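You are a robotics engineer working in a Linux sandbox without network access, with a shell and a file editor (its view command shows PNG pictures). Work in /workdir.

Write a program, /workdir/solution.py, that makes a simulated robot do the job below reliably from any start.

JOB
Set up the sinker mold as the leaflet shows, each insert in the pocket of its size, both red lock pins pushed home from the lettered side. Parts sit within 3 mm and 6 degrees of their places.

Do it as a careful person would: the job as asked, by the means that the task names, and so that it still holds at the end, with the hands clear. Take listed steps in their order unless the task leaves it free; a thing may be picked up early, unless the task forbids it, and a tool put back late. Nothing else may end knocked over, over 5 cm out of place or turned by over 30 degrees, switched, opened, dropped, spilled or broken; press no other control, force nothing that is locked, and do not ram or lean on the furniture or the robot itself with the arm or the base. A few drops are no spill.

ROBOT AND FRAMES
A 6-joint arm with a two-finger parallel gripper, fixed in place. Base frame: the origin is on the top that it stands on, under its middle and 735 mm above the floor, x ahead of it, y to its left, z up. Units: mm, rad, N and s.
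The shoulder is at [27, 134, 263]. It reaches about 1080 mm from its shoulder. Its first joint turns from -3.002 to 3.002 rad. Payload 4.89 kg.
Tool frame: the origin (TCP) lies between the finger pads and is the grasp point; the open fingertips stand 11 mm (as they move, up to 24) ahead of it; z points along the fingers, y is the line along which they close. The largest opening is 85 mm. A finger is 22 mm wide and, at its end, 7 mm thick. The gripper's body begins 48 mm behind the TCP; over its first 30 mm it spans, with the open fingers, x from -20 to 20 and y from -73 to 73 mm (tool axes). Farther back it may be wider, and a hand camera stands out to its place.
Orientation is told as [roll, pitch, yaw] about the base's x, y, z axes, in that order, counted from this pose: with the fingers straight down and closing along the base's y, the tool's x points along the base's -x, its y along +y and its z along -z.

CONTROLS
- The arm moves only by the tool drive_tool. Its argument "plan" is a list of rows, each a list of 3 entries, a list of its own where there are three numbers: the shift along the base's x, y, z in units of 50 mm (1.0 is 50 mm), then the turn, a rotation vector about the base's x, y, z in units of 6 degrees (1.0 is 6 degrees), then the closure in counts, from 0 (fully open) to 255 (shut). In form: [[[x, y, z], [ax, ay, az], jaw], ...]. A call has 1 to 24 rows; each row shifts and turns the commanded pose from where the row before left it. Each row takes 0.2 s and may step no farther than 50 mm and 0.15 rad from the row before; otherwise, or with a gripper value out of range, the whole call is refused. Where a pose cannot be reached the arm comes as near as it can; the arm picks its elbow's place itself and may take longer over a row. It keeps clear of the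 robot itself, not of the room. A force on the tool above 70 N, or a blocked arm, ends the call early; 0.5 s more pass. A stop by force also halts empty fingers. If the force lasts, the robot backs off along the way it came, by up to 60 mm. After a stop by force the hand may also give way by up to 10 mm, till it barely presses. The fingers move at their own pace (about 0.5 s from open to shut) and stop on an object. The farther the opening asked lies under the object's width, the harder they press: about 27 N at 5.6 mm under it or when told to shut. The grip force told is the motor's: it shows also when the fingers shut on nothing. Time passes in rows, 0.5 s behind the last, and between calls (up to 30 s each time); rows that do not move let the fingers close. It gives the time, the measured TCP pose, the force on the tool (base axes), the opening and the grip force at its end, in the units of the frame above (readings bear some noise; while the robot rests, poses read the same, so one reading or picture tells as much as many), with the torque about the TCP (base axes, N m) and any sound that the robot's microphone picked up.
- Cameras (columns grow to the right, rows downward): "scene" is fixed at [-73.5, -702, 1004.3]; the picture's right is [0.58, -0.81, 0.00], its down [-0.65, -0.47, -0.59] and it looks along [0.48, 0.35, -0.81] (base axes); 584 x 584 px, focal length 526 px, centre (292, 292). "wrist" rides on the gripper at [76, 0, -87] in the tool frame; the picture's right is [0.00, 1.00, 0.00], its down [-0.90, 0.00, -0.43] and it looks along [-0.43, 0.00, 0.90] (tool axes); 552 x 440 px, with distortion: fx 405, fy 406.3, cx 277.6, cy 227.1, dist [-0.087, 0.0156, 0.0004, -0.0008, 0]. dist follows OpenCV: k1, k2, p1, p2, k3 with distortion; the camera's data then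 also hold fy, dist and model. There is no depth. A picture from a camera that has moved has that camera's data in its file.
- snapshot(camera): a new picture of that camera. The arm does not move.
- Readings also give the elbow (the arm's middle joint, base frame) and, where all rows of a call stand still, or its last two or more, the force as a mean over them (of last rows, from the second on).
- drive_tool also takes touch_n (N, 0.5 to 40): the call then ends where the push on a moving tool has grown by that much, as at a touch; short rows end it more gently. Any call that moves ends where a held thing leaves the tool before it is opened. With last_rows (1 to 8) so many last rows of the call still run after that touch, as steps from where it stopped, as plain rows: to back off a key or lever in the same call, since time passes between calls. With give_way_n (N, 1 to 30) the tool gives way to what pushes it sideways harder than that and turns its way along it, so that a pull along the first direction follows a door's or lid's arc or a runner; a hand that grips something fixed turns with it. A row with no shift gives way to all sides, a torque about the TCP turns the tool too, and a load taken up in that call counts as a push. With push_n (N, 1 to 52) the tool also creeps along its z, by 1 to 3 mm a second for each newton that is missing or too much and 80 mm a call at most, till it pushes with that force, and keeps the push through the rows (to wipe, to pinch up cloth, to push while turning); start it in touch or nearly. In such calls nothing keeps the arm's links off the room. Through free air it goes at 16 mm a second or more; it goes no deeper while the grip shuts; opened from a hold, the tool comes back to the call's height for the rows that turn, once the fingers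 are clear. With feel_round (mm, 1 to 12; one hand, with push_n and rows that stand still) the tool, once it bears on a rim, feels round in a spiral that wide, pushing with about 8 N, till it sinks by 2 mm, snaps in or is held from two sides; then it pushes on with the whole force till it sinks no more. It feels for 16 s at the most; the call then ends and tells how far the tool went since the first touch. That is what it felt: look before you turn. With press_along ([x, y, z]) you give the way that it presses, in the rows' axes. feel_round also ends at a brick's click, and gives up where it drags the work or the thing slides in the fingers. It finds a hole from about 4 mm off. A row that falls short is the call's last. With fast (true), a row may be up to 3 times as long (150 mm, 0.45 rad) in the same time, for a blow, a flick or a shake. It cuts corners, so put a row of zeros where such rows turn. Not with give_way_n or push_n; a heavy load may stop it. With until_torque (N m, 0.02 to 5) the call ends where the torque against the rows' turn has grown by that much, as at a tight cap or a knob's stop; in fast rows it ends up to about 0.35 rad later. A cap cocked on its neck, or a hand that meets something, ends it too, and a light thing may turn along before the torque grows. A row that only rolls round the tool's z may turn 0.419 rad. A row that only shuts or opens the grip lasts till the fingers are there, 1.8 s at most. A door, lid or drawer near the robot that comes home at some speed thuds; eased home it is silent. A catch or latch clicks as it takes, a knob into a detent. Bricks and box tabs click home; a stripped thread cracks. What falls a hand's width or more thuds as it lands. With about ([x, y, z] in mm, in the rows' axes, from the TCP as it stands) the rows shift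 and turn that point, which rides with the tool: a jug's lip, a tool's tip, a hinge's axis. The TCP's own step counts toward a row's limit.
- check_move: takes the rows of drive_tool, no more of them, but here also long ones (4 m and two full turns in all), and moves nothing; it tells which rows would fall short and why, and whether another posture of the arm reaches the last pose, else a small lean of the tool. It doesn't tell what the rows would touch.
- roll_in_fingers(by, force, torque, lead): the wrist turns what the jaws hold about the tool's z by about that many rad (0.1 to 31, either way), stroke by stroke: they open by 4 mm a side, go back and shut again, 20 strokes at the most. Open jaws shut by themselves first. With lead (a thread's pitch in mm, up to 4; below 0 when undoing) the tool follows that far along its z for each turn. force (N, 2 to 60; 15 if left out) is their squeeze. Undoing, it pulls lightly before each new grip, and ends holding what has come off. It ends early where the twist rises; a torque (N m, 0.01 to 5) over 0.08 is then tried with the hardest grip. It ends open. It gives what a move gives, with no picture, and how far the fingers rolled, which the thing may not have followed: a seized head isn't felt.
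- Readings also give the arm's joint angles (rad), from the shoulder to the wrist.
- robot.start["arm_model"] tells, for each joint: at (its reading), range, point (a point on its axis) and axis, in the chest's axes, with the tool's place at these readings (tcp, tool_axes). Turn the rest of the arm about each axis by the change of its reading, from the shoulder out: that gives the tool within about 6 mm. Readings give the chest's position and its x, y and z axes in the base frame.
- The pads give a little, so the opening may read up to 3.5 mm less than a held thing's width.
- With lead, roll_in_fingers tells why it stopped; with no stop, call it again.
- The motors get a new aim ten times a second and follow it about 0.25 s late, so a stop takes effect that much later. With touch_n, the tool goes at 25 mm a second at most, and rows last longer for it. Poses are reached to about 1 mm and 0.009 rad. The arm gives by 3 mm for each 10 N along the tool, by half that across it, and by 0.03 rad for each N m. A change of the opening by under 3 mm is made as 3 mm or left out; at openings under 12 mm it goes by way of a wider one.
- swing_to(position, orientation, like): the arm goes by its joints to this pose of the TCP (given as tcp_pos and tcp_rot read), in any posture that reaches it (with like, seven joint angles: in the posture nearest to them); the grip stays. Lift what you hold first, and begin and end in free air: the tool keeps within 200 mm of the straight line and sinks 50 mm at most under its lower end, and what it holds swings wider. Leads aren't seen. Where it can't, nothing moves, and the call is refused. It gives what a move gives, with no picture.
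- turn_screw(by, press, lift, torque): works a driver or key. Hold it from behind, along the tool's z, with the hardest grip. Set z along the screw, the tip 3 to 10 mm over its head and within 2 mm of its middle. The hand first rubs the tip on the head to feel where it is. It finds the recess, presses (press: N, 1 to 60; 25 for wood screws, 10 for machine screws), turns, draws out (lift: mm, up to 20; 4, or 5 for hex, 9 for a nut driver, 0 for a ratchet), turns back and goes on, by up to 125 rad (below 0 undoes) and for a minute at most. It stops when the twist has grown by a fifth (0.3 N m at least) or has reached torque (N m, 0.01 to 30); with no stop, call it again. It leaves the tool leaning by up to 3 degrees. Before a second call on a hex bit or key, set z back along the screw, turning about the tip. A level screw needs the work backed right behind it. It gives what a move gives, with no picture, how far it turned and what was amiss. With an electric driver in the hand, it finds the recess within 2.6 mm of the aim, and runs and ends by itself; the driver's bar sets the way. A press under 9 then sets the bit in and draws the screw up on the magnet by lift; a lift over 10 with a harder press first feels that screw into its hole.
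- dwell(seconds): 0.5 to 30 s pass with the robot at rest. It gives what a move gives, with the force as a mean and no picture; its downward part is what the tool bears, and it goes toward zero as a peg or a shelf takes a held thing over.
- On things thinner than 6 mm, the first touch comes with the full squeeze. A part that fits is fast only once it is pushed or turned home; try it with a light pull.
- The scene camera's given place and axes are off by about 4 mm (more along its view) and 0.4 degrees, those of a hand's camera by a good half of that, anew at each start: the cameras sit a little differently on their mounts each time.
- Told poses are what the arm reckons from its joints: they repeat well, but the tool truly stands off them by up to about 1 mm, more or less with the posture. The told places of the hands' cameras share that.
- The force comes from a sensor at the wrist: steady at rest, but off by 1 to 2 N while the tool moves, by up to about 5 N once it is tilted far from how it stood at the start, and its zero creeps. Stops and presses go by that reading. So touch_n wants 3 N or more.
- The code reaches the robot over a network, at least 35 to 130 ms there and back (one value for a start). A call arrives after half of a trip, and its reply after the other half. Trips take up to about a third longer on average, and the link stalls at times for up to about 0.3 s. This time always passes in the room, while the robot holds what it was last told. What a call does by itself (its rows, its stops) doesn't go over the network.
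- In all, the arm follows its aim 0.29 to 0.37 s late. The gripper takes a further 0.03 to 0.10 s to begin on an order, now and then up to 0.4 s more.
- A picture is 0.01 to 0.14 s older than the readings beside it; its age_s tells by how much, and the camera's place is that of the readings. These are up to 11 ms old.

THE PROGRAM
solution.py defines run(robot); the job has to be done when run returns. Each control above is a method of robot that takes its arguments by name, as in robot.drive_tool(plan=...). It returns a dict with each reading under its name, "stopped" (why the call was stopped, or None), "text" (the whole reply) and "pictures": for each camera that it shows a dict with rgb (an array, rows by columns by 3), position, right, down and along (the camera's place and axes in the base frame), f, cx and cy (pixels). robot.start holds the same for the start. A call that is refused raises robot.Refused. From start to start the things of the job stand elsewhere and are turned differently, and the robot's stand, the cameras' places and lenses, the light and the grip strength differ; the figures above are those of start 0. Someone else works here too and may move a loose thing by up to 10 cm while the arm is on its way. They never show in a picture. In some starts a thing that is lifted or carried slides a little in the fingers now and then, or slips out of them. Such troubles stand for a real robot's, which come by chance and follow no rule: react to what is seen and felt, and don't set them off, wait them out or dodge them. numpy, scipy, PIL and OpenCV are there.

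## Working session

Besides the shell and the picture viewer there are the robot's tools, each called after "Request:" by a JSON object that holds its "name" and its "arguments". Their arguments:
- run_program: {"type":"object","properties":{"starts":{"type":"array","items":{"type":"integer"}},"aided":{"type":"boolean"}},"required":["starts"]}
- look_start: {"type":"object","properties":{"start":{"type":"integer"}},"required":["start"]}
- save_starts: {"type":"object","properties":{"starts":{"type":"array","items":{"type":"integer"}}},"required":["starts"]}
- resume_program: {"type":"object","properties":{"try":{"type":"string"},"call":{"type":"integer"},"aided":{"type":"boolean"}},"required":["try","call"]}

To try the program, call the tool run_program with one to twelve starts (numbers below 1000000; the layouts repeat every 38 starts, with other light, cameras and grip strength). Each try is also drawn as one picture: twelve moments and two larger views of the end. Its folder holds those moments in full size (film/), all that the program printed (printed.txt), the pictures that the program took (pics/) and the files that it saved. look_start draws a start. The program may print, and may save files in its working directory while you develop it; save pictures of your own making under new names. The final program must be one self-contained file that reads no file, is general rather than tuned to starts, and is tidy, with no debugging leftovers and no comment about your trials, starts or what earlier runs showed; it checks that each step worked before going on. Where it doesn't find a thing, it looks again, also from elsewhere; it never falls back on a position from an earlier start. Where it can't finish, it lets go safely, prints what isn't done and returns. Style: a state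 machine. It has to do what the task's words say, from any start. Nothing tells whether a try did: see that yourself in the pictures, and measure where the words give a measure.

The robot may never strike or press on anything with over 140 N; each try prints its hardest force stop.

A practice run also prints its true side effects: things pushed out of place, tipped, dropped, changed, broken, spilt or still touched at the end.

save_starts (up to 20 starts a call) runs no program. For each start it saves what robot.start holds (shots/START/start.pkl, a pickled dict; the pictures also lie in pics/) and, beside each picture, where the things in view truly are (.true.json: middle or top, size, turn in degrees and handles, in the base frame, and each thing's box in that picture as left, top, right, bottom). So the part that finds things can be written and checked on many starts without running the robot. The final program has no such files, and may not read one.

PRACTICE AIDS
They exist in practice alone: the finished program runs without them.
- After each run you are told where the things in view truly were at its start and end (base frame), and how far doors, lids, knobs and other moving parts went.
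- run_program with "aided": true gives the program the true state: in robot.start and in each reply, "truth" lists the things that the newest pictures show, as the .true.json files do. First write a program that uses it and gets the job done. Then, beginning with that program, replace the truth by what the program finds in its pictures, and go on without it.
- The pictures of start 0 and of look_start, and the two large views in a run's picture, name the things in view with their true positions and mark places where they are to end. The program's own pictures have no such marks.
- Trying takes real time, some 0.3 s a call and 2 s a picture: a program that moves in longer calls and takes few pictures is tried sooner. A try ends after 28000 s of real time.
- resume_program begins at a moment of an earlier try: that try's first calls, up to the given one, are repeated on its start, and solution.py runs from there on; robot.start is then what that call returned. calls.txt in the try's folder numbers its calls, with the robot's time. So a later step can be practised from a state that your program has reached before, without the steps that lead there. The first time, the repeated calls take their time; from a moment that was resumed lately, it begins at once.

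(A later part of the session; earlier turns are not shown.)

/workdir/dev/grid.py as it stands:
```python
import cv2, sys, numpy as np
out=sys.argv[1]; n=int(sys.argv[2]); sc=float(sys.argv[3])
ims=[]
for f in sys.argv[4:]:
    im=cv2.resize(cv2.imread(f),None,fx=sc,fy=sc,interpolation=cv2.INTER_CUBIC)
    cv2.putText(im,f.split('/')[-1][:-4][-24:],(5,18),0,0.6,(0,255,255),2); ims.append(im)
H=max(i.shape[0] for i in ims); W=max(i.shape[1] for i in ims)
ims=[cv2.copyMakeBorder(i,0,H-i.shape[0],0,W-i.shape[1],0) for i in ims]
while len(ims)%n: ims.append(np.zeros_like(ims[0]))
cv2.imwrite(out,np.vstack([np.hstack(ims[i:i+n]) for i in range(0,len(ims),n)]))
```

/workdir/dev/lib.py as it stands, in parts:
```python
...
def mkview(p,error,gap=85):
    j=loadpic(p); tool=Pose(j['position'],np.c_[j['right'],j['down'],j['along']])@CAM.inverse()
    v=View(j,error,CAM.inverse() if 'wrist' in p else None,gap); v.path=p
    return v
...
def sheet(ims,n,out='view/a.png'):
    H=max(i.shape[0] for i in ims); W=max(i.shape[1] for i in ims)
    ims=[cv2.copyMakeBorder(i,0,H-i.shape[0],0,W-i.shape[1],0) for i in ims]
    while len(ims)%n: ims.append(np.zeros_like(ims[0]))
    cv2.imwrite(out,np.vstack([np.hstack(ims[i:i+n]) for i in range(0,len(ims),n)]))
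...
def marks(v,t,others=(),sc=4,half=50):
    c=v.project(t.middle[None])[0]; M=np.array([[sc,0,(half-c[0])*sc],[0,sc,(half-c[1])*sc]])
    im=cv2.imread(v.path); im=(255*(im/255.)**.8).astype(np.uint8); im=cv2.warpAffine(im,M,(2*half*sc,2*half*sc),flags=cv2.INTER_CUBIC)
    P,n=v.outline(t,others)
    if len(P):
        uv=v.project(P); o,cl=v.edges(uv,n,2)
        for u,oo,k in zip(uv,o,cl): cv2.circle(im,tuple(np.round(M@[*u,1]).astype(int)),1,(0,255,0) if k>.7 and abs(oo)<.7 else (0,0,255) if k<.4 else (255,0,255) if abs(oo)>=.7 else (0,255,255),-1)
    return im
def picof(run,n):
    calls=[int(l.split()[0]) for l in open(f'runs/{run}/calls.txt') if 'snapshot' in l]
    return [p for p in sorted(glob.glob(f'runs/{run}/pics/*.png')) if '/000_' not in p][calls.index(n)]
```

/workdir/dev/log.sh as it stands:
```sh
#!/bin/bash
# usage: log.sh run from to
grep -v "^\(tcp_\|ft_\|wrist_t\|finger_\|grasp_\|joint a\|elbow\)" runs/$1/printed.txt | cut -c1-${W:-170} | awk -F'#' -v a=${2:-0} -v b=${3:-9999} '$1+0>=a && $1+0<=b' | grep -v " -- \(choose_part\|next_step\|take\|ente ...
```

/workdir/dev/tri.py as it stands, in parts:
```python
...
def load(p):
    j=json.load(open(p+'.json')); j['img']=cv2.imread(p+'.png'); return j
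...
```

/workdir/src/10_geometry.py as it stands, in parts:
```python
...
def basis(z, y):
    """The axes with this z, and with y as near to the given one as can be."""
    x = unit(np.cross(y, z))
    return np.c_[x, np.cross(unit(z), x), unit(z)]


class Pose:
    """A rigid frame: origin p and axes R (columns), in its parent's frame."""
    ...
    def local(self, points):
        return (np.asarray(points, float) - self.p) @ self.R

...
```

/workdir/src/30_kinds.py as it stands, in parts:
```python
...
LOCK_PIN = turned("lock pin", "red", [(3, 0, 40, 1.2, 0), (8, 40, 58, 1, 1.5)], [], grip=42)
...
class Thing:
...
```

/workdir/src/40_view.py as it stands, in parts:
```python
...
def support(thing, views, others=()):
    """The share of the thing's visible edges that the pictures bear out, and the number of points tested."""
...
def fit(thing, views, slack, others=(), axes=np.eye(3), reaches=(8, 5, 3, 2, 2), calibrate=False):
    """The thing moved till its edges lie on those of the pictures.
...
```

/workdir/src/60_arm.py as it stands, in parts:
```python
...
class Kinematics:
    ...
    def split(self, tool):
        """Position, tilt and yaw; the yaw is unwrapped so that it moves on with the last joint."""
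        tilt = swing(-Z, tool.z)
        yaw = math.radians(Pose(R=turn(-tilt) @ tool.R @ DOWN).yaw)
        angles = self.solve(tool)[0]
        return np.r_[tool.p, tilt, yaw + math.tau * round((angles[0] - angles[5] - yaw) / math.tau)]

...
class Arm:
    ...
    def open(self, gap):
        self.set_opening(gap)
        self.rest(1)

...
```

```bash
cd /workdir && dev/log.sh 016_start33 0 600 | grep -v "base \[\|push \|held\| grip \|target" | head -130; dev/log.sh 016_start0 0 48 | tail -22
```

```text
0#0 -- find_board
0#1 -- measure_leaflet
6#3   leaflet leaflet [355.7 228.9 131.9] tilt 0 yaw 42.0 1.00 T[ 64.7 -72.1  -1.1] t0 (0.85 225)
6#3 -- slide_leaflet
18#8 leaflet load [ 0.  -0.4 -2.8] 2.80
22#11 -- measure_leaflet
27#13   leaflet leaflet [386.7 255.7 132. ] tilt 0 yaw 41.8 1.00 T[ 64.7 -73.3  -1. ] t0 (0.85 217)
27#13 -- survey
39#21   block mold block [487.9  67.3  26.5] tilt 0 yaw 45.1 0.68 T[ -1.1  -1.7 -23.5] t0
48#27   block mold block [489.   69.5  26.5] tilt 0 yaw 44.9 1.00 T[  0.    0.5 -23.5] t0 (0.93 1813) [-0.16  1.02 -2.53 -0.26  0.27 -0.21  0.05]
48#27   board board [464.2  93.8   5.7] tilt 0 yaw 45.1 1.00 T[ -0.8  -0.2 -15.3] t0 (0.58 851)
48#27   stock sprue plate [397.1 147.2  27.9] tilt 0 yaw 45.0 0.91 T[ 0.1  0.2 -0.1] t0
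48#27   stock 1 oz insert [ 395.7 -149.2   30.5] tilt 0 yaw -0.6 0.85 T[-1.3 -0.2  0.5] t0
48#27   stock 1/2 oz insert [ 335.2 -102.5   30. ] tilt 0 yaw -9.3 0.87 T[-0.8  0.5 -0. ] t0
48#27   stock 2 oz insert [ 276.4 -189.2   17.9] tilt 0 yaw 6.6 0.80 T[-0.6  0.8 -0.1] t0
48#27   stock 1/4 oz insert [ 373.4 -200.2   18. ] tilt 0 yaw -4.1 0.91 T[  5.4  -1.2 -12. ] t0
48#27   stock lock pin [268.1   8.   27.1] tilt 90 yaw 43.8 0.70 T[0.1 1.  0.1] t0
48#27   stock lock pin [550.6 290.7  25.4] tilt 90 yaw 45.6 0.57 T[-0.4  0.7 -1.6] t0
48#27   stock lock pin [404.1 386.1   8. ] tilt 90 yaw 45.9 0.45 T[-146.9   96.1  -19. ] t0
48#27   stock pouring cup [298.  -45.1  26.8] tilt 0 yaw 1.6 0.76 T[-0.  -0.1 -0.2] t0
48#27   stock core pin [640.7 251.1  44.1] tilt 0 yaw -3.0 0.89 T[-0.3  0.1 -0.9] t2
48#27   stock core pin [601.6 212.3  44.1] tilt 0 yaw -5.4 0.86 T[-0.4  0.3 -0.9] t2
48#27   stock core pin [682.9 206.3  44. ] tilt 0 yaw 6.8 0.91 T[-0.1  0.3 -1. ] t2
48#27   stock core pin [643.9 169.5  44. ] tilt 0 yaw -1.6 0.85 T[-0.1  0.5 -1. ] t2
48#27   stock pouring cup [320.7 324.3  11.1] tilt 90 yaw 16.8 0.50 T[ 22.7 369.3 -15.9] t0
61#29   recognise 1/4 oz insert [ 367.6 -199.1   30.8] tilt 0 yaw -1.6 0.90 T[-0.4 -0.1  0.8] t0 (0.90 140)
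63#31   recognise 1/4 oz insert [ 367.5 -199.2   30.6] tilt 0 yaw -3.8 0.91 T[-0.5 -0.2  0.6] t0 (0.91 140)
76#36   load 0.80 [0.22 0.32 0.9 ] [ 0.06 -0.03  0.  ] T[-0.8  0.7 -0.2] t0
76#36 mold 0.82 318 [-0.05  0.02  0.1 ] -0.06
84#39 entered 1/4 oz insert -0.10 [-0.   -0.02 -0.03]
86#42 seated? 1/4 oz insert 0.82 90 [ 0.1   0.16 -0.22] 0.41
89#44   recognise 1/4 oz insert [349.1 -86.9  22. ] tilt 90 yaw -15.4 0.00 T[ -97.9 -113.9  -20. ] t0 (0.06 109)
89#44 -- search_part
97#47   stock 2 oz insert [ 276.7 -189.2   17.9] tilt 0 yaw 2.3 0.93 T[-0.3  0.8 -0.1] t0
97#47   stock 1 oz insert [ 396.1 -148.9   30.8] tilt 0 yaw 0.9 0.73 T[-0.9  0.1  0.8] t0
97#47   stock 1/2 oz insert [396.7 -61.   29.9] tilt 0 yaw 2.3 0.75 T[-0.3  0.  -0.1] t0
101#49   recognise 1/2 oz insert [396.3 -60.8  29.9] tilt 0 yaw 5.7 0.83 T[-0.7  0.2 -0.1] t0 (0.83 161)
110#54   load 0.85 [0.18 0.32 0.68] [ 0.   -0.16 -0.  ] T[-0.4  0.  -1.1] t0
110#54 mold 0.89 293 [ 0.23 -0.25 -0.06] 0.02
118#57 entered 1/2 oz insert -0.50 [-0.06 -0.8  -0.37]
120#60 seated? 1/2 oz insert 0.86 106 [-0.23 -0.29 -0.03] 0.62
123#62   recognise 1 oz insert [ 396.3 -149.1   30.6] tilt 0 yaw -2.9 0.84 T[-0.7 -0.1  0.6] t0 (0.84 182)
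132#67   load 0.86 [0.46 0.23 1.09] [ 0.13  0.38 -0.  ] T[-1.2  0.1 -0.5] t0
132#67 mold 0.88 343 [-0.45  0.23  0.12] 0.02
140#70 entered 1 oz insert -0.50 [ 0.05 -0.3  -0.12]
142#73 seated? 1 oz insert 0.88 123 [-0.29  0.24  0.06] 0.59
146#75   recognise 2 oz insert [ 276.8 -189.4   17.9] tilt 0 yaw -0.8 0.93 T[-0.2  0.6 -0.1] t0 (0.93 203)
157#80   load 0.91 [0.53 0.32 0.06] [-0.04  0.03  0.  ] T[-0.7  0.1 -0.4] t0
157#80 mold 0.81 307 [0.16 0.49 0.01] -0.02
165#83 entered 2 oz insert -0.10 [-0.45 -0.39 -0.12]
168#86 seated? 2 oz insert 0.90 139 [-0.4   0.12  0.17] 0.60
170#88   recognise sprue plate [397.1 147.5  28.2] tilt 0 yaw 44.9 0.95 T[0.1 0.5 0.2] t0 (0.95 383)
177#92   load 0.91 [0.4  0.28 0.1 ] [0.   0.12 0.  ] T[-0.7  0.1 -0.3] t0
177#92 mold 0.70 248 [-0.29 -0.49 -0.04] 0.01
186#95 entered sprue plate -0.00 [ 0.03 -0.24  0.58]
189#98 seated? sprue plate 0.92 364 [-0.1   0.59  1.14] 0.14
194#100   recognise lock pin [268.5   7.5  27.1] tilt 90 yaw 44.7 0.60 T[0.5 0.5 0.1] t0 (0.60 141)
202#105   load 0.58 [-8.32 -0.14 10.19] [ 0.18 -7.25 -0.18] T[ -0.3   1.  -10.1] t1
202#105 mold 0.83 443 [-0.01 -0.41  0.27] -0.03
211#108 entered lock pin 1 -0.27 [-0.46 -0.32  0.53]
213#111 seated? lock pin 1 0.24 112 [ 0.14 -0.12  1.41] 7.11
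221#114 mold 0.85 580 [-1.03  0.61  0.13] -0.01
221#114 seated? lock pin 1 0.22 109 [ 0.02 -1.22  3.12] 5.74
221#114 -- search_part
228#117   stock lock pin [484.3 -63.   41. ] tilt 180 yaw 3.4 0.42 T[-13.7  11.   27. ] t153
231#119   recognise lock pin [551.6 290.   25.2] tilt 90 yaw 44.8 0.71 T[ 0.6  0.  -1.8] t0 (0.71 143)
241#124   load 0.59 [-0.29 -0.1   0.2 ] [ 0.    0.53 -0.4 ] T[ 0.6 -0.8 -2.3] t0
241#124 mold 0.61 218 [-0.13  0.84  0.05] 0.36
248#128 sideways [ 0.14  0.14 -0.33] [ 1.52  0.42 -0.38]
249#129 entered lock pin 1 28.02 [-0.63  0.47 27.82]
252#132   load 0.57 [-0.11 -0.13  0.37] [-0.   -0.28 -0.24] T[ 0.3 -0.8 -2.3] t0
252#132 mold 0.82 221 [-0.38 -0.48  0.  ] -0.37
258#136 sideways [ 0.04  0.04 -0.05] [2.5  0.18 0.12]
261#138 sideways [ 0.11  0.11 -2.13] [ 3.2  -0.39  0.62]
265#139 entered lock pin 1 0.65 [1.59 0.85 0.54]
268#142 seated? lock pin 1 0.69 112 [ 0.59  0.57 -0.33] 4.15
268#142 -- make_room
276#144   recognise lock pin [498.8 -76.4  20. ] tilt 90 yaw 44.7 0.55 T[ 0.8 -2.4  6. ] t153 (0.55 147)
284#147   recognise lock pin [497.1 -75.2  19.9] tilt 90 yaw 45.0 0.52 T[-0.9 -1.2  5.9] t153 (0.52 145)
297#153   load 0.52 [0.75 0.33 1.35] [ 0.   -2.19 -0.04] T[ 0.4 -0.   2.1] t160
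297#153 mold 0.53 231 [ 0.42  1.55 -0.04] -0.96
297#153 -- find_mold
305#156   mold mold block [491.8  83.9  27. ] tilt 0 yaw 44.6 0.00 T[  2.8  13.9 -23. ] t0
305#156 -- find_mold
314#159   mold mold block [489.3  70.1  26.9] tilt 0 yaw 44.4 0.00 T[  0.3   0.1 -23.1] t0
314#159 -- find_mold
315#161   mold mold block [488.4  70.1  27. ] tilt 0 yaw 44.5 0.00 T[ -0.6   0.1 -23. ] t0
315#161 -- find_mold
318#163   mold mold block [489.5  71.2  27.1] tilt 0 yaw 44.5 0.70 T[  0.5   1.2 -22.9] t0
321#165   load 0.52 [-0.05  0.08  0.9 ] [-0.   -1.05  0.02] T[0.5 0.2 2. ] t162
321#165 mold 0.63 234 [-1.67  1.12 -0.01] -0.41
329#169 sideways [-0.1  -0.1  -3.11] [ 5.83 -0.44  0.82]
333#171 sideways [-0.21 -0.2  -3.7 ] [27.19 -0.05  2.64]
335#172 entered lock pin 2 1.14 [ 0.85 -0.2   1.72]
337#175 seated? lock pin 2 0.71 118 [ 0.73 -0.5   1.45] 5.31
339#177   recognise core pin [601.8 212.1  44.2] tilt 1 yaw -6.9 0.92 T[-0.2  0.1 -0.8] t2 (0.92 68)
349#182   load 0.69 [ 0.18  0.11 -0.13] [ 0.09  0.59 -0.  ] T[-0.8 -0.2 -0.7] t1
349#182 mold 0.61 450 [-0.47  0.58  0.04] 0.75
357#186 sideways [ 0.1  -0.13  0.  ] [ 0.41 -0.29  5.98]
358#187 entered core pin 1 33.40 [ 0.26  0.3  33.43]
361#190   load 0.68 [-0.15  0.01  0.02] [ 0.04 -0.14 -0.  ] T[-0.1  0.3 -0.6] t2
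361#190 mold 0.54 453 [0.96 0.16 0.  ] 0.59
361#190 -- find_mold
367#192   mold sprue plate [488.   70.9  66.2] tilt 0 yaw 44.8 0.89 T[-0.  -0.1  0.2] t0
371#194   load 0.68 [0.04 0.07 0.18] [ 0.09  0.22 -0.  ] T[-0.6  0.5 -0.8] t2
371#194 mold 0.51 457 [-0.06  0.87 -0.01] 0.79
371#194 -- find_mold
380#197   mold sprue plate [488.4  71.4  66.2] tilt 0 yaw 44.9 0.82 T[0.4 0.4 0.2] t0
388#200   load 0.67 [0.17 0.01 0.25] [0.08 0.44 0.  ] T[-0.2  0.2 -1.3] t2
388#200 mold 0.55 449 [-0.52  0.89 -0.01] 0.72
388#200 -- find_mold
396#203   mold sprue plate [488.5  71.4  66.3] tilt 0 yaw 44.8 0.86 T[0.5 0.4 0.3] t0
404#206   load 0.69 [ 0.06 -0.04  0.13] [0.02 0.21 0.  ] T[-0.1  0.4 -1.5] t2
404#206 mold 0.59 448 [-0.44  0.65 -0.01] 0.62
412#210 sideways [-0.11 -0.12  0.  ] [-0.01  0.27  5.14]
414#211 entered core pin 1 34.50 [ 1.45  0.5  34.17]
416#214   load 0.68 [0.19 0.02 0.18] [0.02 0.44 0.  ] T[-0.   0.7 -1.8] t2
416#214 mold 0.56 451 [-0.13  0.1  -0.03] 0.35
426#217 entered core pin 1 -1.80 [-0.86 -0.02 -1.63]
429#220 seated? core pin 1 0.99 68 [-0.4   0.07 -1.33] 0.39
432#222   recognise core pin [644.  170.1  44.1] tilt 1 yaw -4.6 0.79 T[ 0.   1.1 -0.9] t2 (0.79 70)
440#227   load 0.75 [ 1.36 -0.06  0.41] [0.15 1.61 0.  ] T[ 0.1  0.5 -1.1] t1
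440#227 mold 0.62 493 [-0.33  0.09  0.13] -0.40
450#230 entered core pin 2 -1.50 [-0.23 -0.25 -1.93]
453#233 seated? core pin 2 0.94 68 [-0.54  0.15 -1.19] 0.57
455#235   recognise core pin [640.2 251.9  44.2] tilt 1 yaw -6.1 0.91 T[-0.8  0.9 -0.8] t2 (0.91 69)
464#240   load 0.75 [ 2.   -0.02  0.14] [0.25 1.46 0.  ] T[ 0.5  0.7 -0.4] t1
464#240 mold 0.70 403 [-0.39 -0.17  0.01] 0.01
475#244 entered core pin 3 -1.10 [ 0.88 -0.27 -1.53]
478#247 seated? core pin 3 0.99 68 [ 0.11 -0.04  0.01] 0.24
38#21   block mold block [ 394.  -346.2   27.6] tilt 0 yaw -0.0 0.70 T[ -1.    0.8 -22.4] t0
48#27   block mold block [ 394.4 -346.9   27.6] tilt 0 yaw -0.2 1.00 T[ -0.6   0.1 -22.4] t0 (0.89 1774) [-0.35  0.24  3.8   0.1  -0.3   0.1   0.01]
48#27   board board [ 395.  -312.3    5.7] tilt 0 yaw 0.0 1.00 T[ -0.   -0.3 -15.3] t0 (0.67 770)
48#27   stock sprue plate [ 385.  -227.    28.2] tilt 0 yaw -0.0 0.91 T[ 0.  -0.   0.2] t0
48#27   stock 1/2 oz insert [ 332.7 -416.5   30. ] tilt 0 yaw -2.3 0.89 T[-0.3 -0.5  0. ] t0
48#27   stock 2 oz insert [ 230.1 -473.3   17.9] tilt 0 yaw -3.6 0.79 T[-0.9 -0.3 -0.1] t0
48#27   stock 1 oz insert [  93.9 -357.9   18. ] tilt 0 yaw -2.4 0.78 T[-0.1  0.1 -0. ] t0
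48#27   stock 1/4 oz insert [  77.8 -406.1   18. ] tilt 0 yaw -4.0 0.82 T[-0.2 -0.1 -0. ] t0
48#27   stock lock pin [ 195.3 -234.4   27.1] tilt 90 yaw -0.8 0.70 T[0.3 0.6 0.1] t0
48#27   stock lock pin [ 594.9 -234.1   26. ] tilt 90 yaw 0.1 0.53 T[-0.1  0.9 -1. ] t0
48#27   stock core pin [ 575.2 -325.6   44.2] tilt 0 yaw 9.1 0.84 T[ 0.2  0.4 -0.8] t2
48#27   stock core pin [ 630.8 -325.9   44.2] tilt 0 yaw -7.8 0.83 T[ 0.8  0.1 -0.8] t2
48#27   stock core pin [ 628.9 -387.8   44.1] tilt 0 yaw -3.2 0.85 T[-0.1 -0.8 -0.9] t2
48#27   stock core pin [ 574.9 -386.2   44.2] tilt 0 yaw 0.9 0.79 T[-0.1 -0.2 -0.8] t2
48#27   stock pouring cup [ 170.6 -428.7   28.2] tilt 0 yaw 0.1 0.70 T[-0.4  0.3  1.2] t0
48#27   stock core pin [ 945.5 -253.9    6.9] tilt 90 yaw -29.6 0.42 T[315.5  72.1 -38.1] t2
48#27   stock core pin [ 795.5 -183.3    6.8] tilt 90 yaw -22.9 0.41 T[165.5 142.7 -38.2] t2
48#27 target 1/4 oz insert
48#27 grip [  77.77 -406.17   44.5 ] [ 0.  0. -1.] [ 0.71 -0.71 -0.  ] 36 [ 0.   -0.   44.52]
48#27 BLOCKED route:968 < go:1017 < look:1022 < approach:1304 < run:1151 
48#27 -- back_off
Not done (no headway in back_off): 1/4 oz insert, 1/2 oz insert, 1 oz insert, 2 oz insert, sprue plate, lock pin 1, lock pin 2, core pin 1, core pin 2, core pin 3, core p
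```

```bash
cd /workdir && cat dev/lib.py dev/pic.py dev/t17.py; python dev/pic.py 3 1 016_start1:102,123,150 016_start28:100,108,121
```

```text
import glob, json, os, sys, time
_src=''.join(open(f).read() for f in sorted(glob.glob('/workdir/src/*.py')))
_src+=open('/workdir/dev/devhead.py').read()
exec(compile(_src,'solution','exec'),globals())
np.set_printoptions(precision=2,suppress=True,linewidth=170)
CAM=Pose((76,0,-87),np.array([[0,1,0],[-.9026,0,-.4304],[-.4304,0,.9026]]).T)
def loadpic(p):
    j=json.load(open(p[:-4]+'.json')); j['rgb']=cv2.imread(p)[:,:,::-1].copy(); return j
def mkview(p,error,gap=85):
    j=loadpic(p); tool=Pose(j['position'],np.c_[j['right'],j['down'],j['along']])@CAM.inverse()
    v=View(j,error,CAM.inverse() if 'wrist' in p else None,gap); v.path=p
    return v
def draw(v,things,others=(),sc=2,crop=None,gamma=0.75,hand=False):
    im=cv2.imread(v.path); im=(255*(im/255.)**gamma).astype(np.uint8); im=cv2.resize(im,None,fx=sc,fy=sc,interpolation=cv2.INTER_CUBIC)
    for t in things:
        P,_=v.outline(t,list(others)+[s for o in things if o is not t for s in o.shapes])
        for u in v.project(P): cv2.circle(im,tuple(np.round((u+.5)*sc-.5).astype(int)),1,(255,0,255) ,-1)
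    if hand:
        for s in v.hand:
            h=cv2.convexHull(v.project(corners(s)).astype(np.float32)); cv2.polylines(im,[np.round(h*sc).astype(np.int32)],True,(0,255,255),1)
    if crop is not None:
        if isinstance(crop,int):
            c=v.project(things[0].middle[None])[0]; crop=(c[0]-crop,c[1]-crop,c[0]+crop,c[1]+crop)
        x0,y0,x1,y1=[max(0,int(a*sc)) for a in crop]; im=im[y0:y1,x0:x1]
    return im
def sheet(ims,n,out='view/a.png'):
    H=max(i.shape[0] for i in ims); W=max(i.shape[1] for i in ims)
    ims=[cv2.copyMakeBorder(i,0,H-i.shape[0],0,W-i.shape[1],0) for i in ims]
    while len(ims)%n: ims.append(np.zeros_like(ims[0]))
    cv2.imwrite(out,np.vstack([np.hstack(ims[i:i+n]) for i in range(0,len(ims),n)]))
def run010(s):
    L=json.load(open(f'runs/010_start{s}/log.json')); P=sorted(glob.glob(f'runs/010_start{s}/pics/*_wrist.png'))[1:]
    err=np.zeros(7); T={}
    for l,p in zip(L,P):
        l['view']=mkview(p,err)
        for t in l['truth']: T.setdefault(t['name'],[]).append(t)
    return L,T,err
def marks(v,t,others=(),sc=4,half=50):
    c=v.project(t.middle[None])[0]; M=np.array([[sc,0,(half-c[0])*sc],[0,sc,(half-c[1])*sc]])
    im=cv2.imread(v.path); im=(255*(im/255.)**.8).astype(np.uint8); im=cv2.warpAffine(im,M,(2*half*sc,2*half*sc),flags=cv2.INTER_CUBIC)
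    P,n=v.outline(t,others)
    if len(P):
        uv=v.project(P); o,cl=v.edges(uv,n,2)
        for u,oo,k in zip(uv,o,cl): cv2.circle(im,tuple(np.round(M@[*u,1]).astype(int)),1,(0,255,0) if k>.7 and abs(oo)<.7 else (0,0,255) if k<.4 else (255,0,255) if abs(oo)>=.7 else (0,255,255),-1)
    return im
def picof(run,n):
    calls=[int(l.split()[0]) for l in open(f'runs/{run}/calls.txt') if 'snapshot' in l]
    return [p for p in sorted(glob.glob(f'runs/{run}/pics/*.png')) if '/000_' not in p][calls.index(n)]
import sys; sys.path.insert(0,'dev')
from lib import picof; import os
os.system(f"python dev/grid.py view/a.png {sys.argv[1]} {sys.argv[2]} "+' '.join(picof(a.split(':')[0],int(n)) for a in sys.argv[3:] for n in a.split(':')[1].split(',')))
import sys,pickle; sys.path.insert(0,'dev')
from t9 import *
def bench(s):
    st=pickle.load(open(f'shots/{s}/start.pkl','rb'))
    class R: start=st
    b=Job(R); T={}
    for c in('scene','wrist'):
        for t in json.load(open(f'shots/{s}/pics/000_{c}.true.json'))['things']: T[t['name']]=t
    pl=T['sprue plate']; B=Pose.level([*pl['centre'][:2],0],pl['yaw'])@Pose((10,-85,0))
    b.board=Thing(BOARD,B); b.block=Thing(BLOCK,B@Pose((0,-35,12))); lf=T.get('mold leaflet')
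    L=Pose.level([*lf['centre'][:2],0],lf['yaw'])@Pose((0,-96.5,0)) if lf else B@Pose((0,188,0))
    while np.hypot(*((L@SHEET)((-210,0,297))[:2]-(60,0)))<230: L=L+L.x
    b.leaflet=Thing(LEAFLET,L); K=b.block.pose
    b.loose=[Thing(PLATE,K@Pose((-10,120,10)))]+[Thing(LOCK_PIN,K@Pose((x,141,15),basis(-Y,X))) for x in(-200,200)]+[Thing(CORE_PIN,K@Pose((x,y,4))) for x in (180,235) for y in (-40,21)]
    b.arm.aim=tool_pose(B((0,0,200)),B.yaw)
    return b,T
def describe(b,p):
    b.target=p; g=b.plan_grip()
    if not g: return 'NONE'
    pl=b.planner(p); w='seat' if pl.seating(g.load,b.block.pose,b.step) else 'stand' if p.kind not in PINS and pl.setting_down(g.load,b.board.pose,False) else 'LAY'
    return f"{w}{'-ends' if g.load.by_ends else ''} p{angle(g.load.pose.z,-Z):.0f} r{pl.room(g.tool,g.opening):.0f}"+(f' x{g.load.pose.p[0]:.0f}' if p.kind is PLATE else '')
if __name__=='__main__':
    b,T=bench(5); p=Thing(INSERTS[3],Pose.along((185.5,-371.5,16),unit(vec(-1,-.08,0)))); b.loose.append(p); b.todo=b.todo[3:]; pl=b.planner(p)
    for g in turned_grips(p,0):
        if not g.load.by_ends: print(round(angle(g.load.pose.z,-Z)),g.tool.x,round(pl.room(g.tool,48),1),np.degrees(pl.joints.solve(g.tool)[0]).round())
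    for k in INSERTS[::3]+[CUP,CORE_PIN,LOCK_PIN]:
        r=k.width/2; out=[]
        for name,pose in (('edge',Pose.along((450,-172+r,r),X)),('front',Pose.along((450,-452-r,r),X)),('block',Pose.along((450,-377-r,12+r),X)),('blockpost',Pose.along((380,-377-r,12+r),X)),('behind',Pose.along((450,-317+r,12+r),X)),('end',Pose.along((387-r,-360,12+r),Y)),('upside',Pose.along((330,-380,12+k.length),-Z))):
            b,T=bench(1); b.todo=[s for s in leaflet_steps() if s.kind is k]; b.done=leaflet_steps()[:5] if k not in INSERTS else []; p=Thing(k,pose); b.loose=b.loose[k not in INSERTS:]+[p]; t0=time.time()
            out.append(f'{name}: {describe(b,p)} ({time.time()-t0:.0f}s)')
        print(k.name,*out,sep=' | ')
```

View /workdir/view/a.png

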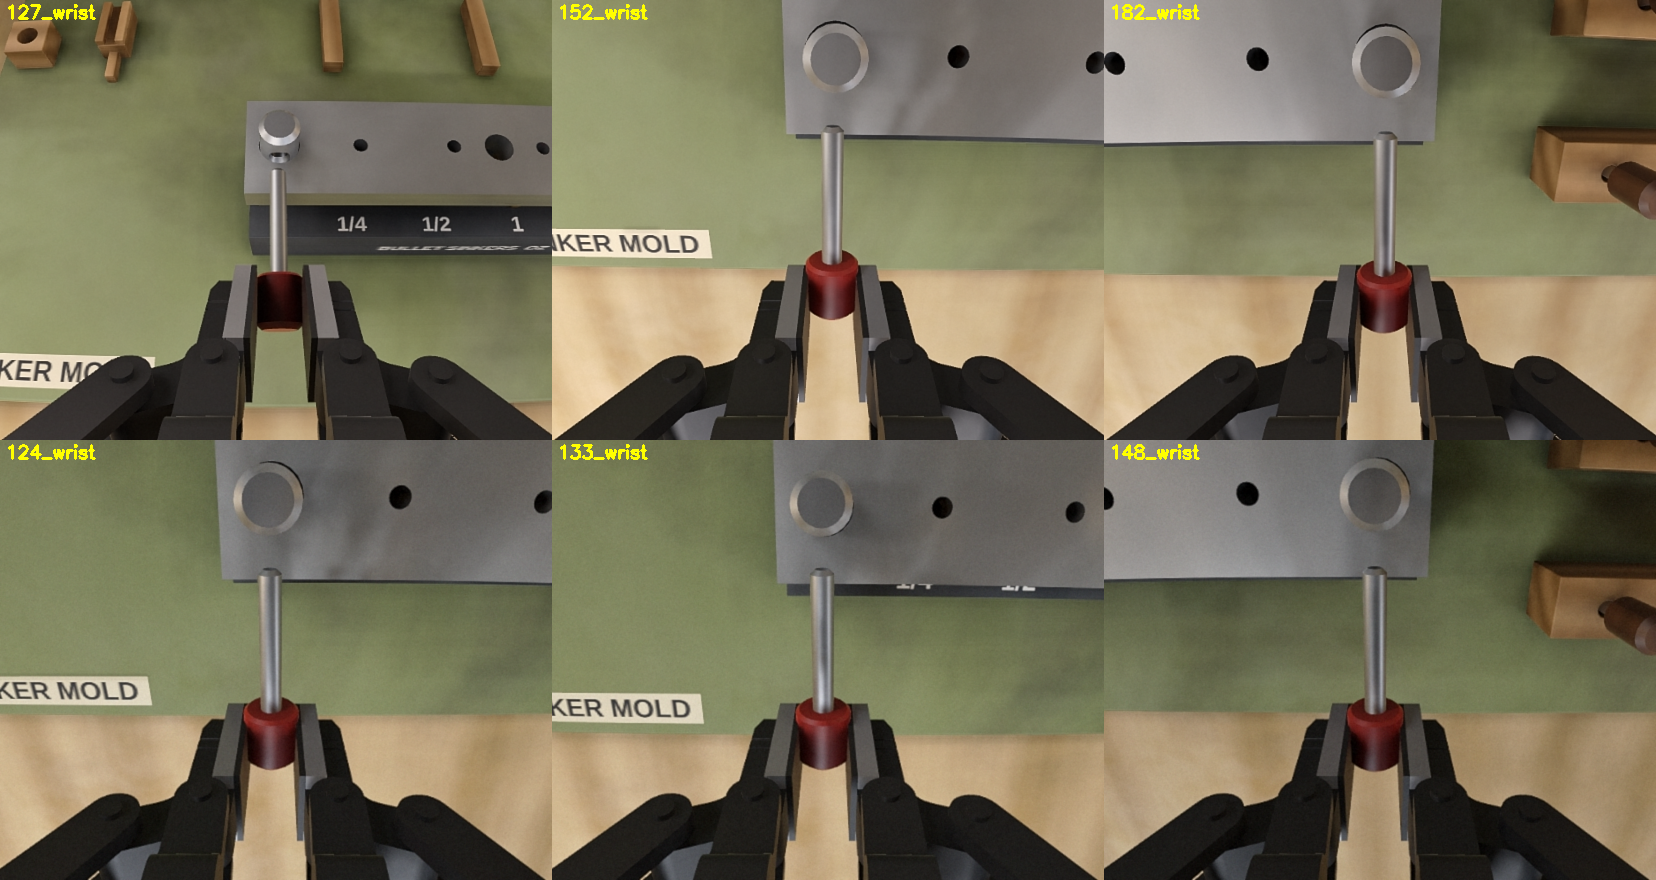

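```bash
cd /workdir && python dev/pic.py 3 1 016_start1:15,215 016_start18:15 016_start33:182,190,227; python - <<'EOF'
import pickle
st=pickle.load(open('/workdir/shots/0/start.pkl','rb'))
print(st['arm_model']['range'])
EOF
grep -m3 -A12 "not arrived" runs/016_start18/printed.txt | head -12; head -c 600 runs/016_start18/calls.txt; ls runs/016_start18 shots | head -70
```

```text
[[-2.96706, 2.96706], [-1.65806, 1.95477], [0.0, 0.0], [0.03491, 2.86234], [-1.15192, 4.76475], [-2.96706, 2.96706], [-3.05433, 3.05433]]
89#42 not arrived [ 13.46 -27.32  -0.91  -0.    -0.    -0.  ] clock: 88.7
tcp_pos: [196.7, -166.2, 161.1]
tcp_rot: [0.0, -0.002, 0.037]
ft_force: [0.6, -0.7, -0.1]
wrist_torque: [0.1, 0.08, 0.01]
finger_gap: 85.2
grasp_force: 0.1
joint angles: [-1.559, -0.721, 0.0, 2.765, 2.046, 1.569, -1.593]
elbow: [62.8, 279.9, 582.1]
out of reach, approached as far as the 
89#42 BLOCKED through:760 < go:1018 < look:1022 < look_at:1032 < inspect:1281 < run:1151 
89#42 -- back_off
1 0.1 s snapshot
2 4.6 s drive_tool
3 4.7 s snapshot
4 10.3 s drive_tool
5 10.5 s snapshot
6 13.2 s drive_tool
7 14.6 s drive_tool
8 17.9 s drive_tool
9 19.3 s drive_tool
10 20.4 s drive_tool
11 22.4 s drive_tool
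12 27.9 s drive_tool
13 28.0 s snapshot
14 33.3 s drive_tool
15 33.4 s snapshot
16 35.6 s drive_tool
17 35.7 s snapshot
18 37.8 s drive_tool
19 37.9 s snapshot
20 39.9 s drive_tool
21 40.0 s snapshot
22 43.1 s drive_tool
23 43.3 s snapshot
24 46.5 s drive_tool
25 46.6 s snapshot
26 49.8 s drive_tool
27 49.9 s snapshot
28 62.0 s drive_tool
29 62.1 s snapshot
30 63.8 s drive_tool
31 66.runs/016_start18:
calls.txt
film
film.png
pics
printed.txt
solution.py

shots:
0
1
10
11
12
13
14
15
16
17
18
19
2
20
21
22
23
24
25
26
27
28
29
3
30
31
32
33
34
35
36
37
38
39
4
5
6
7
8
9
```

View /workdir/view/a.png

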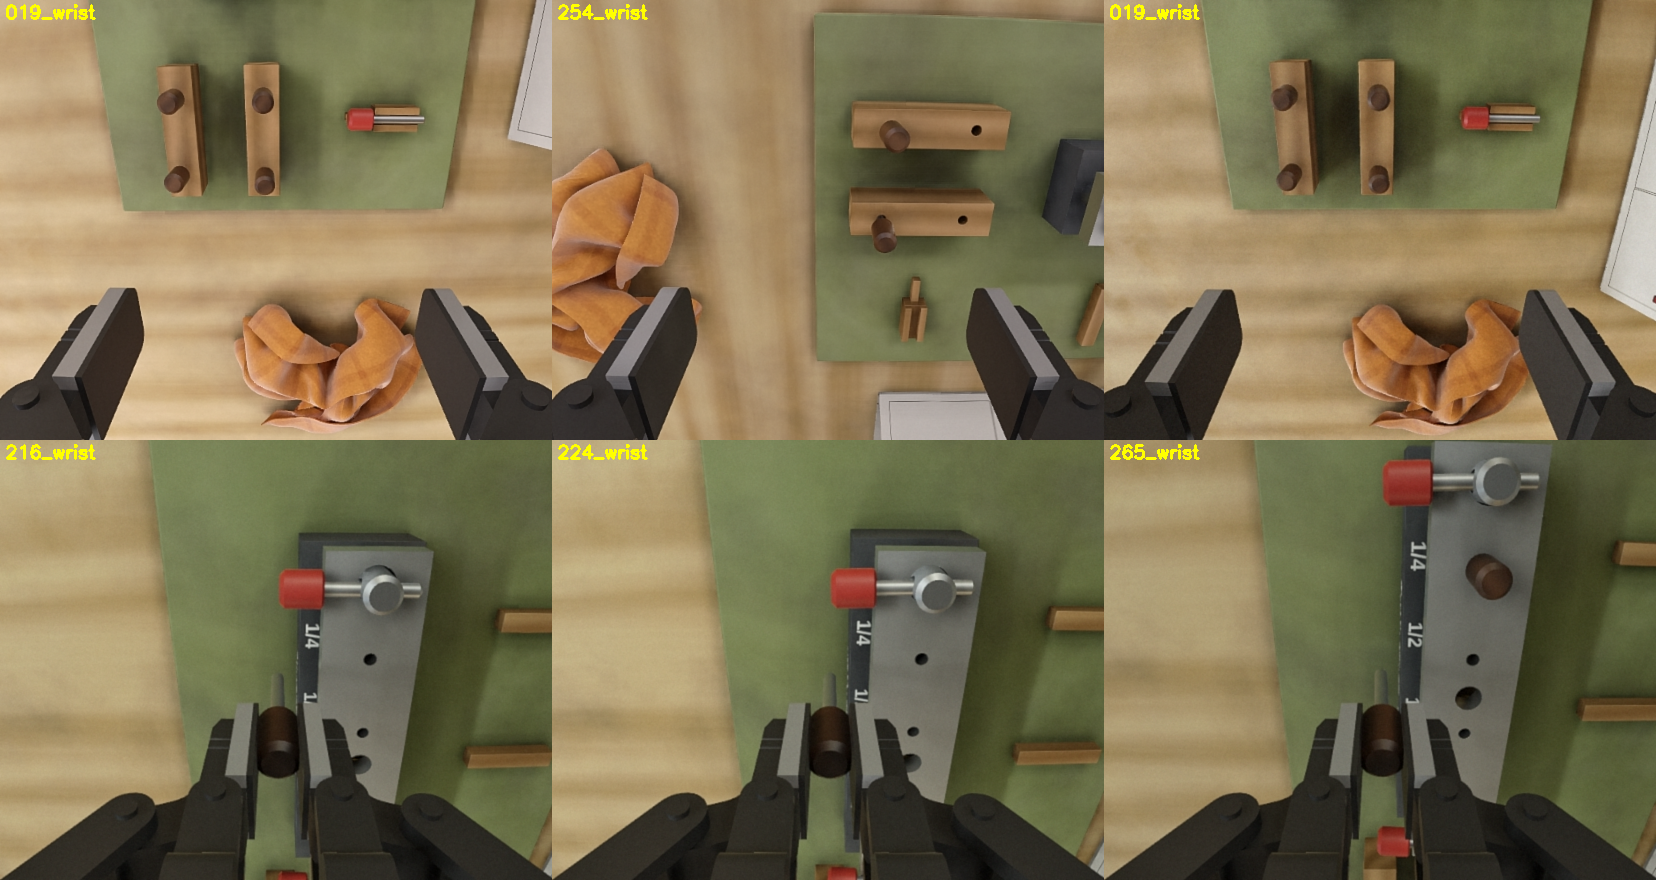

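```bash
cd /workdir && grep -h "  load" runs/016_*/printed.txt runs/015_*/printed.txt | awk '{print}' | cut -c1-110 | sort -k3,3 | head -40; grep -c "  load" runs/016_*/printed.txt; grep -h "DROPP\|SOUND\|STOP" runs/016_*/printed.txt | cut -c1-150 | sort | uniq -c | sort -rn | head; dev/log.sh 016_start19 180 560 | grep "load\|mold\|entered\|seated" | head -70
```

```text
230#121   load 0.49 [-3.74 -0.17 16.69] [ -0.   -19.38  -0.17] T[-0.6 -1.9 -9.7] t1
297#153   load 0.52 [0.75 0.33 1.35] [ 0.   -2.19 -0.04] T[ 0.4 -0.   2.1] t160
321#165   load 0.52 [-0.05  0.08  0.9 ] [-0.   -1.05  0.02] T[0.5 0.2 2. ] t162
291#150   load 0.55 [ -2.73   0.56 -12.3 ] [-0.   15.44 -0.27] T[-0.7 -1.7  3.7] t0
252#132   load 0.57 [-0.11 -0.13  0.37] [-0.   -0.28 -0.24] T[ 0.3 -0.8 -2.3] t0
316#162   load 0.57 [ 0.43 -0.04  0.74] [-0.03 -1.16 -0.1 ] T[-0.5  0.4  3.1] t15
202#105   load 0.58 [-8.32 -0.14 10.19] [ 0.18 -7.25 -0.18] T[ -0.3   1.  -10.1] t1
385#188   load 0.58 [ 0.04 -1.38  0.47] [ 0.   -0.61 -1.83] T[-0.4 -2.4 -0.8] t0
241#124   load 0.59 [-0.29 -0.1   0.2 ] [ 0.    0.53 -0.4 ] T[ 0.6 -0.8 -2.3] t0
289#156   load 0.59 [-1.89 -0.   11.15] [ -0.   -11.3   -0.14] T[ 1.4 -0.9 -6.8] t0
396#207   load 0.59 [-0.77  0.1  -5.87] [0.03 5.71 0.03] T[ 0.4 -0.2  2.4] t39
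448#240   load 0.60 [-0.8   0.06 -0.3 ] [ 0.29 -0.93  0.  ] T[ 0.4  1.2 -1. ] t2
494#255   load 0.60 [-0.2   0.23  0.08] [ 0.2  -0.02 -0.  ] T[-0.9  0.2 -0.8] t2
194#102   load 0.61 [-11.86   0.02  12.44] [ 0.25 -8.47 -0.25] T[ -0.8   0.9 -12.6] t0
344#163   load 0.61 [-0.02 -0.53  0.56] [-0.   -0.07 -0.24] T[-0.4 -2.  -0.5] t0
359#187   load 0.61 [-2.16  0.06 -8.92] [ 0.   11.42 -0.15] T[ 1.2 -0.6  2.4] t40
412#203   load 0.61 [1.58 1.15 0.06] [-1.88  1.62  0.  ] T[-0.8 -0.1 -1.1] t1
342#177   load 0.62 [-0.66  0.47 -0.16] [ 0.14 -0.72  0.  ] T[-1.3  0.2 -1.1] t2
190#102   load 0.64 [-7.74  0.45 10.34] [ 0.06 -7.71 -0.06] T[-0.6  0.7 -9.9] t0
196#100   load 0.64 [-1.81  0.54  7.45] [ 0.   -6.78  0.1 ] T[ 0.5 -0.5 -4.5] t0
240#125   load 0.65 [-2.18  0.34 -8.46] [-0.   11.65 -0.03] T[ 1.7 -0.8  2.5] t179
497#266   load 0.65 [ 1.36  0.13 -0.06] [0.29 1.76 0.  ] T[ 1.1  1.1 -0.9] t2
207#108   load 0.66 [ 0.44 -0.04 -7.23] [-0.02  8.17  0.01] T[ 0.3 -0.6 -1.3] t7
384#199   load 0.66 [0.33 0.02 0.82] [-0.02 -1.23 -0.1 ] T[ 0.4 -0.4  2.9] t41
251#133   load 0.67 [-0.15 -0.01 -1.65] [0.01 0.97 0.03] T[ 0.5 -0.   0.6] t176
388#200   load 0.67 [0.17 0.01 0.25] [0.08 0.44 0.  ] T[-0.2  0.2 -1.3] t2
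464#230   load 0.67 [ 0.93 -0.2  -0.38] [-0.34  1.7  -0.  ] T[ 0.3 -0.3 -0.9] t1
472#253   load 0.67 [ 0.91 -0.11 -0.08] [ 0.42  1.05 -0.  ] T[ 1.1  1.4 -1.6] t1
361#190   load 0.68 [-0.15  0.01  0.02] [ 0.04 -0.14 -0.  ] T[-0.1  0.3 -0.6] t2
371#194   load 0.68 [0.04 0.07 0.18] [ 0.09  0.22 -0.  ] T[-0.6  0.5 -0.8] t2
374#180   load 0.68 [ 0.38  0.02 -0.11] [-0.    0.16  0.57] T[-0.1 -2.4 -1.2] t1
416#214   load 0.68 [0.19 0.02 0.18] [0.02 0.44 0.  ] T[-0.   0.7 -1.8] t2
349#182   load 0.69 [ 0.18  0.11 -0.13] [ 0.09  0.59 -0.  ] T[-0.8 -0.2 -0.7] t1
367#190   load 0.69 [ 1.01  0.18 -0.08] [ 0.32  1.09 -0.  ] T[-0.5 -0.2 -0.6] t1
404#206   load 0.69 [ 0.06 -0.04  0.13] [0.02 0.21 0.  ] T[-0.1  0.4 -1.5] t2
241#123   load 0.70 [ 0.25  0.68 -0.54] [-0.    1.75  0.02] T[-0.8  0.9 -0.3] t175
527#281   load 0.71 [1.7  0.39 0.06] [0.08 1.62 0.  ] T[-0.3 -0.7 -1.1] t1
439#217   load 0.73 [ 0.71 -0.45 -0.47] [-0.07  1.03  0.  ] T[-0.1 -1.  -0.2] t0
611#318   load 0.73 [ 0.36  0.22 -0.23] [-0.01 -0.49 -0.  ] T[0.4 0.9 0.1] t0
262#141   load 0.74 [-0.36  0.12 -1.9 ] [0.03 1.76 0.12] T[ 1.7 -0.7 -0.2] t178
runs/016_start0/printed.txt:0
runs/016_start1/printed.txt:12
runs/016_start18/printed.txt:1
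runs/016_start19/printed.txt:20
runs/016_start23/printed.txt:2
runs/016_start28/printed.txt:8
runs/016_start33/printed.txt:20
runs/016_start4/printed.txt:1
190#102   load 0.64 [-7.74  0.45 10.34] [ 0.06 -7.71 -0.06] T[-0.6  0.7 -9.9] t0
190#102 mold 0.87 423 [-0.04 -0.16  0.09] -0.07
202#107 entered lock pin 1 -1.54 [-0.95 -1.68 -1.57]
204#110 seated? lock pin 1 0.23 116 [ 0.11 -0.16  0.56] 8.58
213#113 mold 0.84 587 [-0.07 -0.3   0.09] -0.08
213#113 seated? lock pin 1 0.14 108 [-0.05 -1.1   1.84] 6.20
240#125   load 0.65 [-2.18  0.34 -8.46] [-0.   11.65 -0.03] T[ 1.7 -0.8  2.5] t179
240#125 mold 0.63 228 [0.37 1.31 0.03] 0.22
249#130 entered lock pin 1 24.90 [-0.07 -0.29 25.82]
251#133   load 0.67 [-0.15 -0.01 -1.65] [0.01 0.97 0.03] T[ 0.5 -0.   0.6] t176
251#133 mold 0.84 135 [-0.16 -0.71  0.05] -0.39
260#138 entered lock pin 1 24.91 [ 0.7  -0.48 25.08]
262#141   load 0.74 [-0.36  0.12 -1.9 ] [0.03 1.76 0.12] T[ 1.7 -0.7 -0.2] t178
262#141 mold 0.77 133 [-0.12 -0.27  0.1 ] 0.38
274#146 entered lock pin 1 0.22 [-0.3  -0.58 -0.19]
277#149 seated? lock pin 1 0.78 108 [ 0.49 -0.56 -0.34] 3.84
289#156   load 0.59 [-1.89 -0.   11.15] [ -0.   -11.3   -0.14] T[ 1.4 -0.9 -6.8] t0
289#156 mold 0.80 224 [-0.14  0.85  0.01] -0.33
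301#161 entered lock pin 2 -1.12 [-2.03  0.12 -0.99]
303#164 seated? lock pin 2 0.12 115 [-0.05 -0.1  -1.95] 1.27
311#167 mold 0.84 571 [-0.38 -0.41  0.14] 0.31
311#167 seated? lock pin 2 0.13 107 [-0.05  0.49 -0.48] 7.31
359#187   load 0.61 [-2.16  0.06 -8.92] [ 0.   11.42 -0.15] T[ 1.2 -0.6  2.4] t40
359#187 mold 0.53 238 [-0.05  1.34  0.02] -0.28
359#187 -- find_mold
368#190   mold mold block [532.  106.1  27. ] tilt 0 yaw 47.4 0.15 T[  8.    1.1 -23. ] t0
368#190 -- find_mold
376#193   mold mold block [525.7 104.9  26.9] tilt 0 yaw 44.8 0.00 T[  1.7  -0.1 -23.1] t0
376#193 -- find_mold
378#195   mold mold block [525.1 104.9  26.9] tilt 0 yaw 44.9 0.00 T[  1.1  -0.1 -23.1] t0
378#195 -- find_mold
380#197   mold mold block [526.1 106.   27.1] tilt 0 yaw 44.8 0.67 T[  2.1   1.  -22.9] t0
384#199   load 0.66 [0.33 0.02 0.82] [-0.02 -1.23 -0.1 ] T[ 0.4 -0.4  2.9] t41
384#199 mold 0.82 135 [-1.68  1.35  0.05] 0.11
393#204 entered lock pin 2 24.34 [-0.86 -0.36 24.64]
396#207   load 0.59 [-0.77  0.1  -5.87] [0.03 5.71 0.03] T[ 0.4 -0.2  2.4] t39
396#207 mold 0.80 138 [ 0.26 -0.04  0.05] -0.08
405#212 entered lock pin 2 23.70 [ 1.13 -0.38 24.19]
408#215   load 0.75 [0.08 0.15 0.45] [ 0.03 -1.1   0.12] T[ 0.5  0.3 -0.7] t39
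408#215 mold 0.84 134 [-0.07 -0.31  0.02] -0.15
416#220 entered lock pin 2 25.05 [-0.19 -0.71 25.18]
419#223   load 0.76 [ 0.1   0.06 -0.16] [0.03 0.02 0.11] T[ 1.  0. -1.] t39
419#223 mold 0.85 136 [-0.04 -0.43  0.  ] -0.11
432#230 entered lock pin 2 -0.90 [ 0.33  0.61 -0.52]
435#233 seated? lock pin 2 0.74 104 [ 0.51  0.37 -0.62] 3.93
448#240   load 0.60 [-0.8   0.06 -0.3 ] [ 0.29 -0.93  0.  ] T[ 0.4  1.2 -1. ] t2
448#240 mold 0.65 462 [-0.36 -0.69  0.01] 0.39
458#243 entered core pin 1 -1.20 [ 0.03  0.33 -1.09]
460#246 seated? core pin 1 0.99 68 [-0.26  0.02 -1.04] 0.32
472#253   load 0.67 [ 0.91 -0.11 -0.08] [ 0.42  1.05 -0.  ] T[ 1.1  1.4 -1.6] t1
472#253 mold 0.69 526 [ 0.42  0.26 -0.05] -0.01
482#256 entered core pin 2 -1.50 [-0.21 -0.43 -1.27]
485#259 seated? core pin 2 0.95 68 [-0.42 -0.62 -1.18] 0.84
497#266   load 0.65 [ 1.36  0.13 -0.06] [0.29 1.76 0.  ] T[ 1.1  1.1 -0.9] t2
497#266 mold 0.73 404 [-0.43 -0.25  0.07] 0.02
508#270 entered core pin 3 -1.20 [ 0.32  0.18 -1.41]
511#273 seated? core pin 3 0.98 68 [-0.26 -0.11 -1.13] 0.68
527#281   load 0.71 [1.7  0.39 0.06] [0.08 1.62 0.  ] T[-0.3 -0.7 -1.1] t1
527#281 mold 0.63 460 [0.51 0.06 0.06] -0.02
539#286 entered core pin 4 -1.90 [ 0.11  0.25 -1.65]
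542#289 seated? core pin 4 0.98 68 [ 0.65  0.32 -1.46] 0.48
```

```bash
cd /workdir && grep -h "block mold.*\[.*\]$" runs/016_start28/printed.txt runs/016_start1/printed.txt | cut -c1-200; cat > dev/t20.py <<'EOF'
import sys,re; sys.path.insert(0,'dev')
from lib import *
def camerr(run):
    l=[l for l in open(f'runs/{run}/printed.txt') if 'block mold' in l and l.rstrip().endswith(']')][-1]
    return np.array([float(x) for x in l[l.rindex('[')+1:l.rindex(']')].split()])
if __name__=='__main__':
    ims=[]
    for run,n,p in (('016_start28',121,(54.7,0,11.0)),('016_start28',100,(54.5,0,12.9)),('016_start1',150,(54.2,0,12.2))):
        v=mkview(picof(run,n),camerr(run),15.8)
        t=Thing(LOCK_PIN,v.tool@Pose(p,basis(-X,Y)))
        f=fit(t,[v],(1,0.6,0.1,0.3,0.1,0.3),axes=v.tool.R)
        print(v.tool.local(f.pose.p),support(t,[v]),support(f,[v]))
        ims.append(marks(v,f,sc=4,half=125)[:,300:700])
    sheet(ims,3)
EOF
python dev/t20.py
```

```text
49#27   block mold block [ 444.6 -346.3   26.4] tilt 0 yaw -0.1 1.00 T[ -0.4   0.7 -23.6] t0 (0.93 1811) [ 2.22  1.03 -1.4  -0.08 -0.18 -0.29 -0.04]
48#27   block mold block [ 494.4 -346.8   26.3] tilt 0 yaw -0.2 1.00 T[ -0.6   0.2 -23.7] t0 (0.93 1811) [-0.53  0.98 -2.26  0.16  0.05 -0.11  0.05]
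[55.12  0.28 11.01] (np.float64(0.4800783967277373), 135) (np.float64(0.6598037056688568), 136)
[54.34  0.08 12.91] (np.float64(0.6163268845062737), 135) (np.float64(0.626117349795196), 135)
[53.98  0.38 12.2 ] (np.float64(0.4468019652192376), 121) (np.float64(0.6498707479291488), 134)
```

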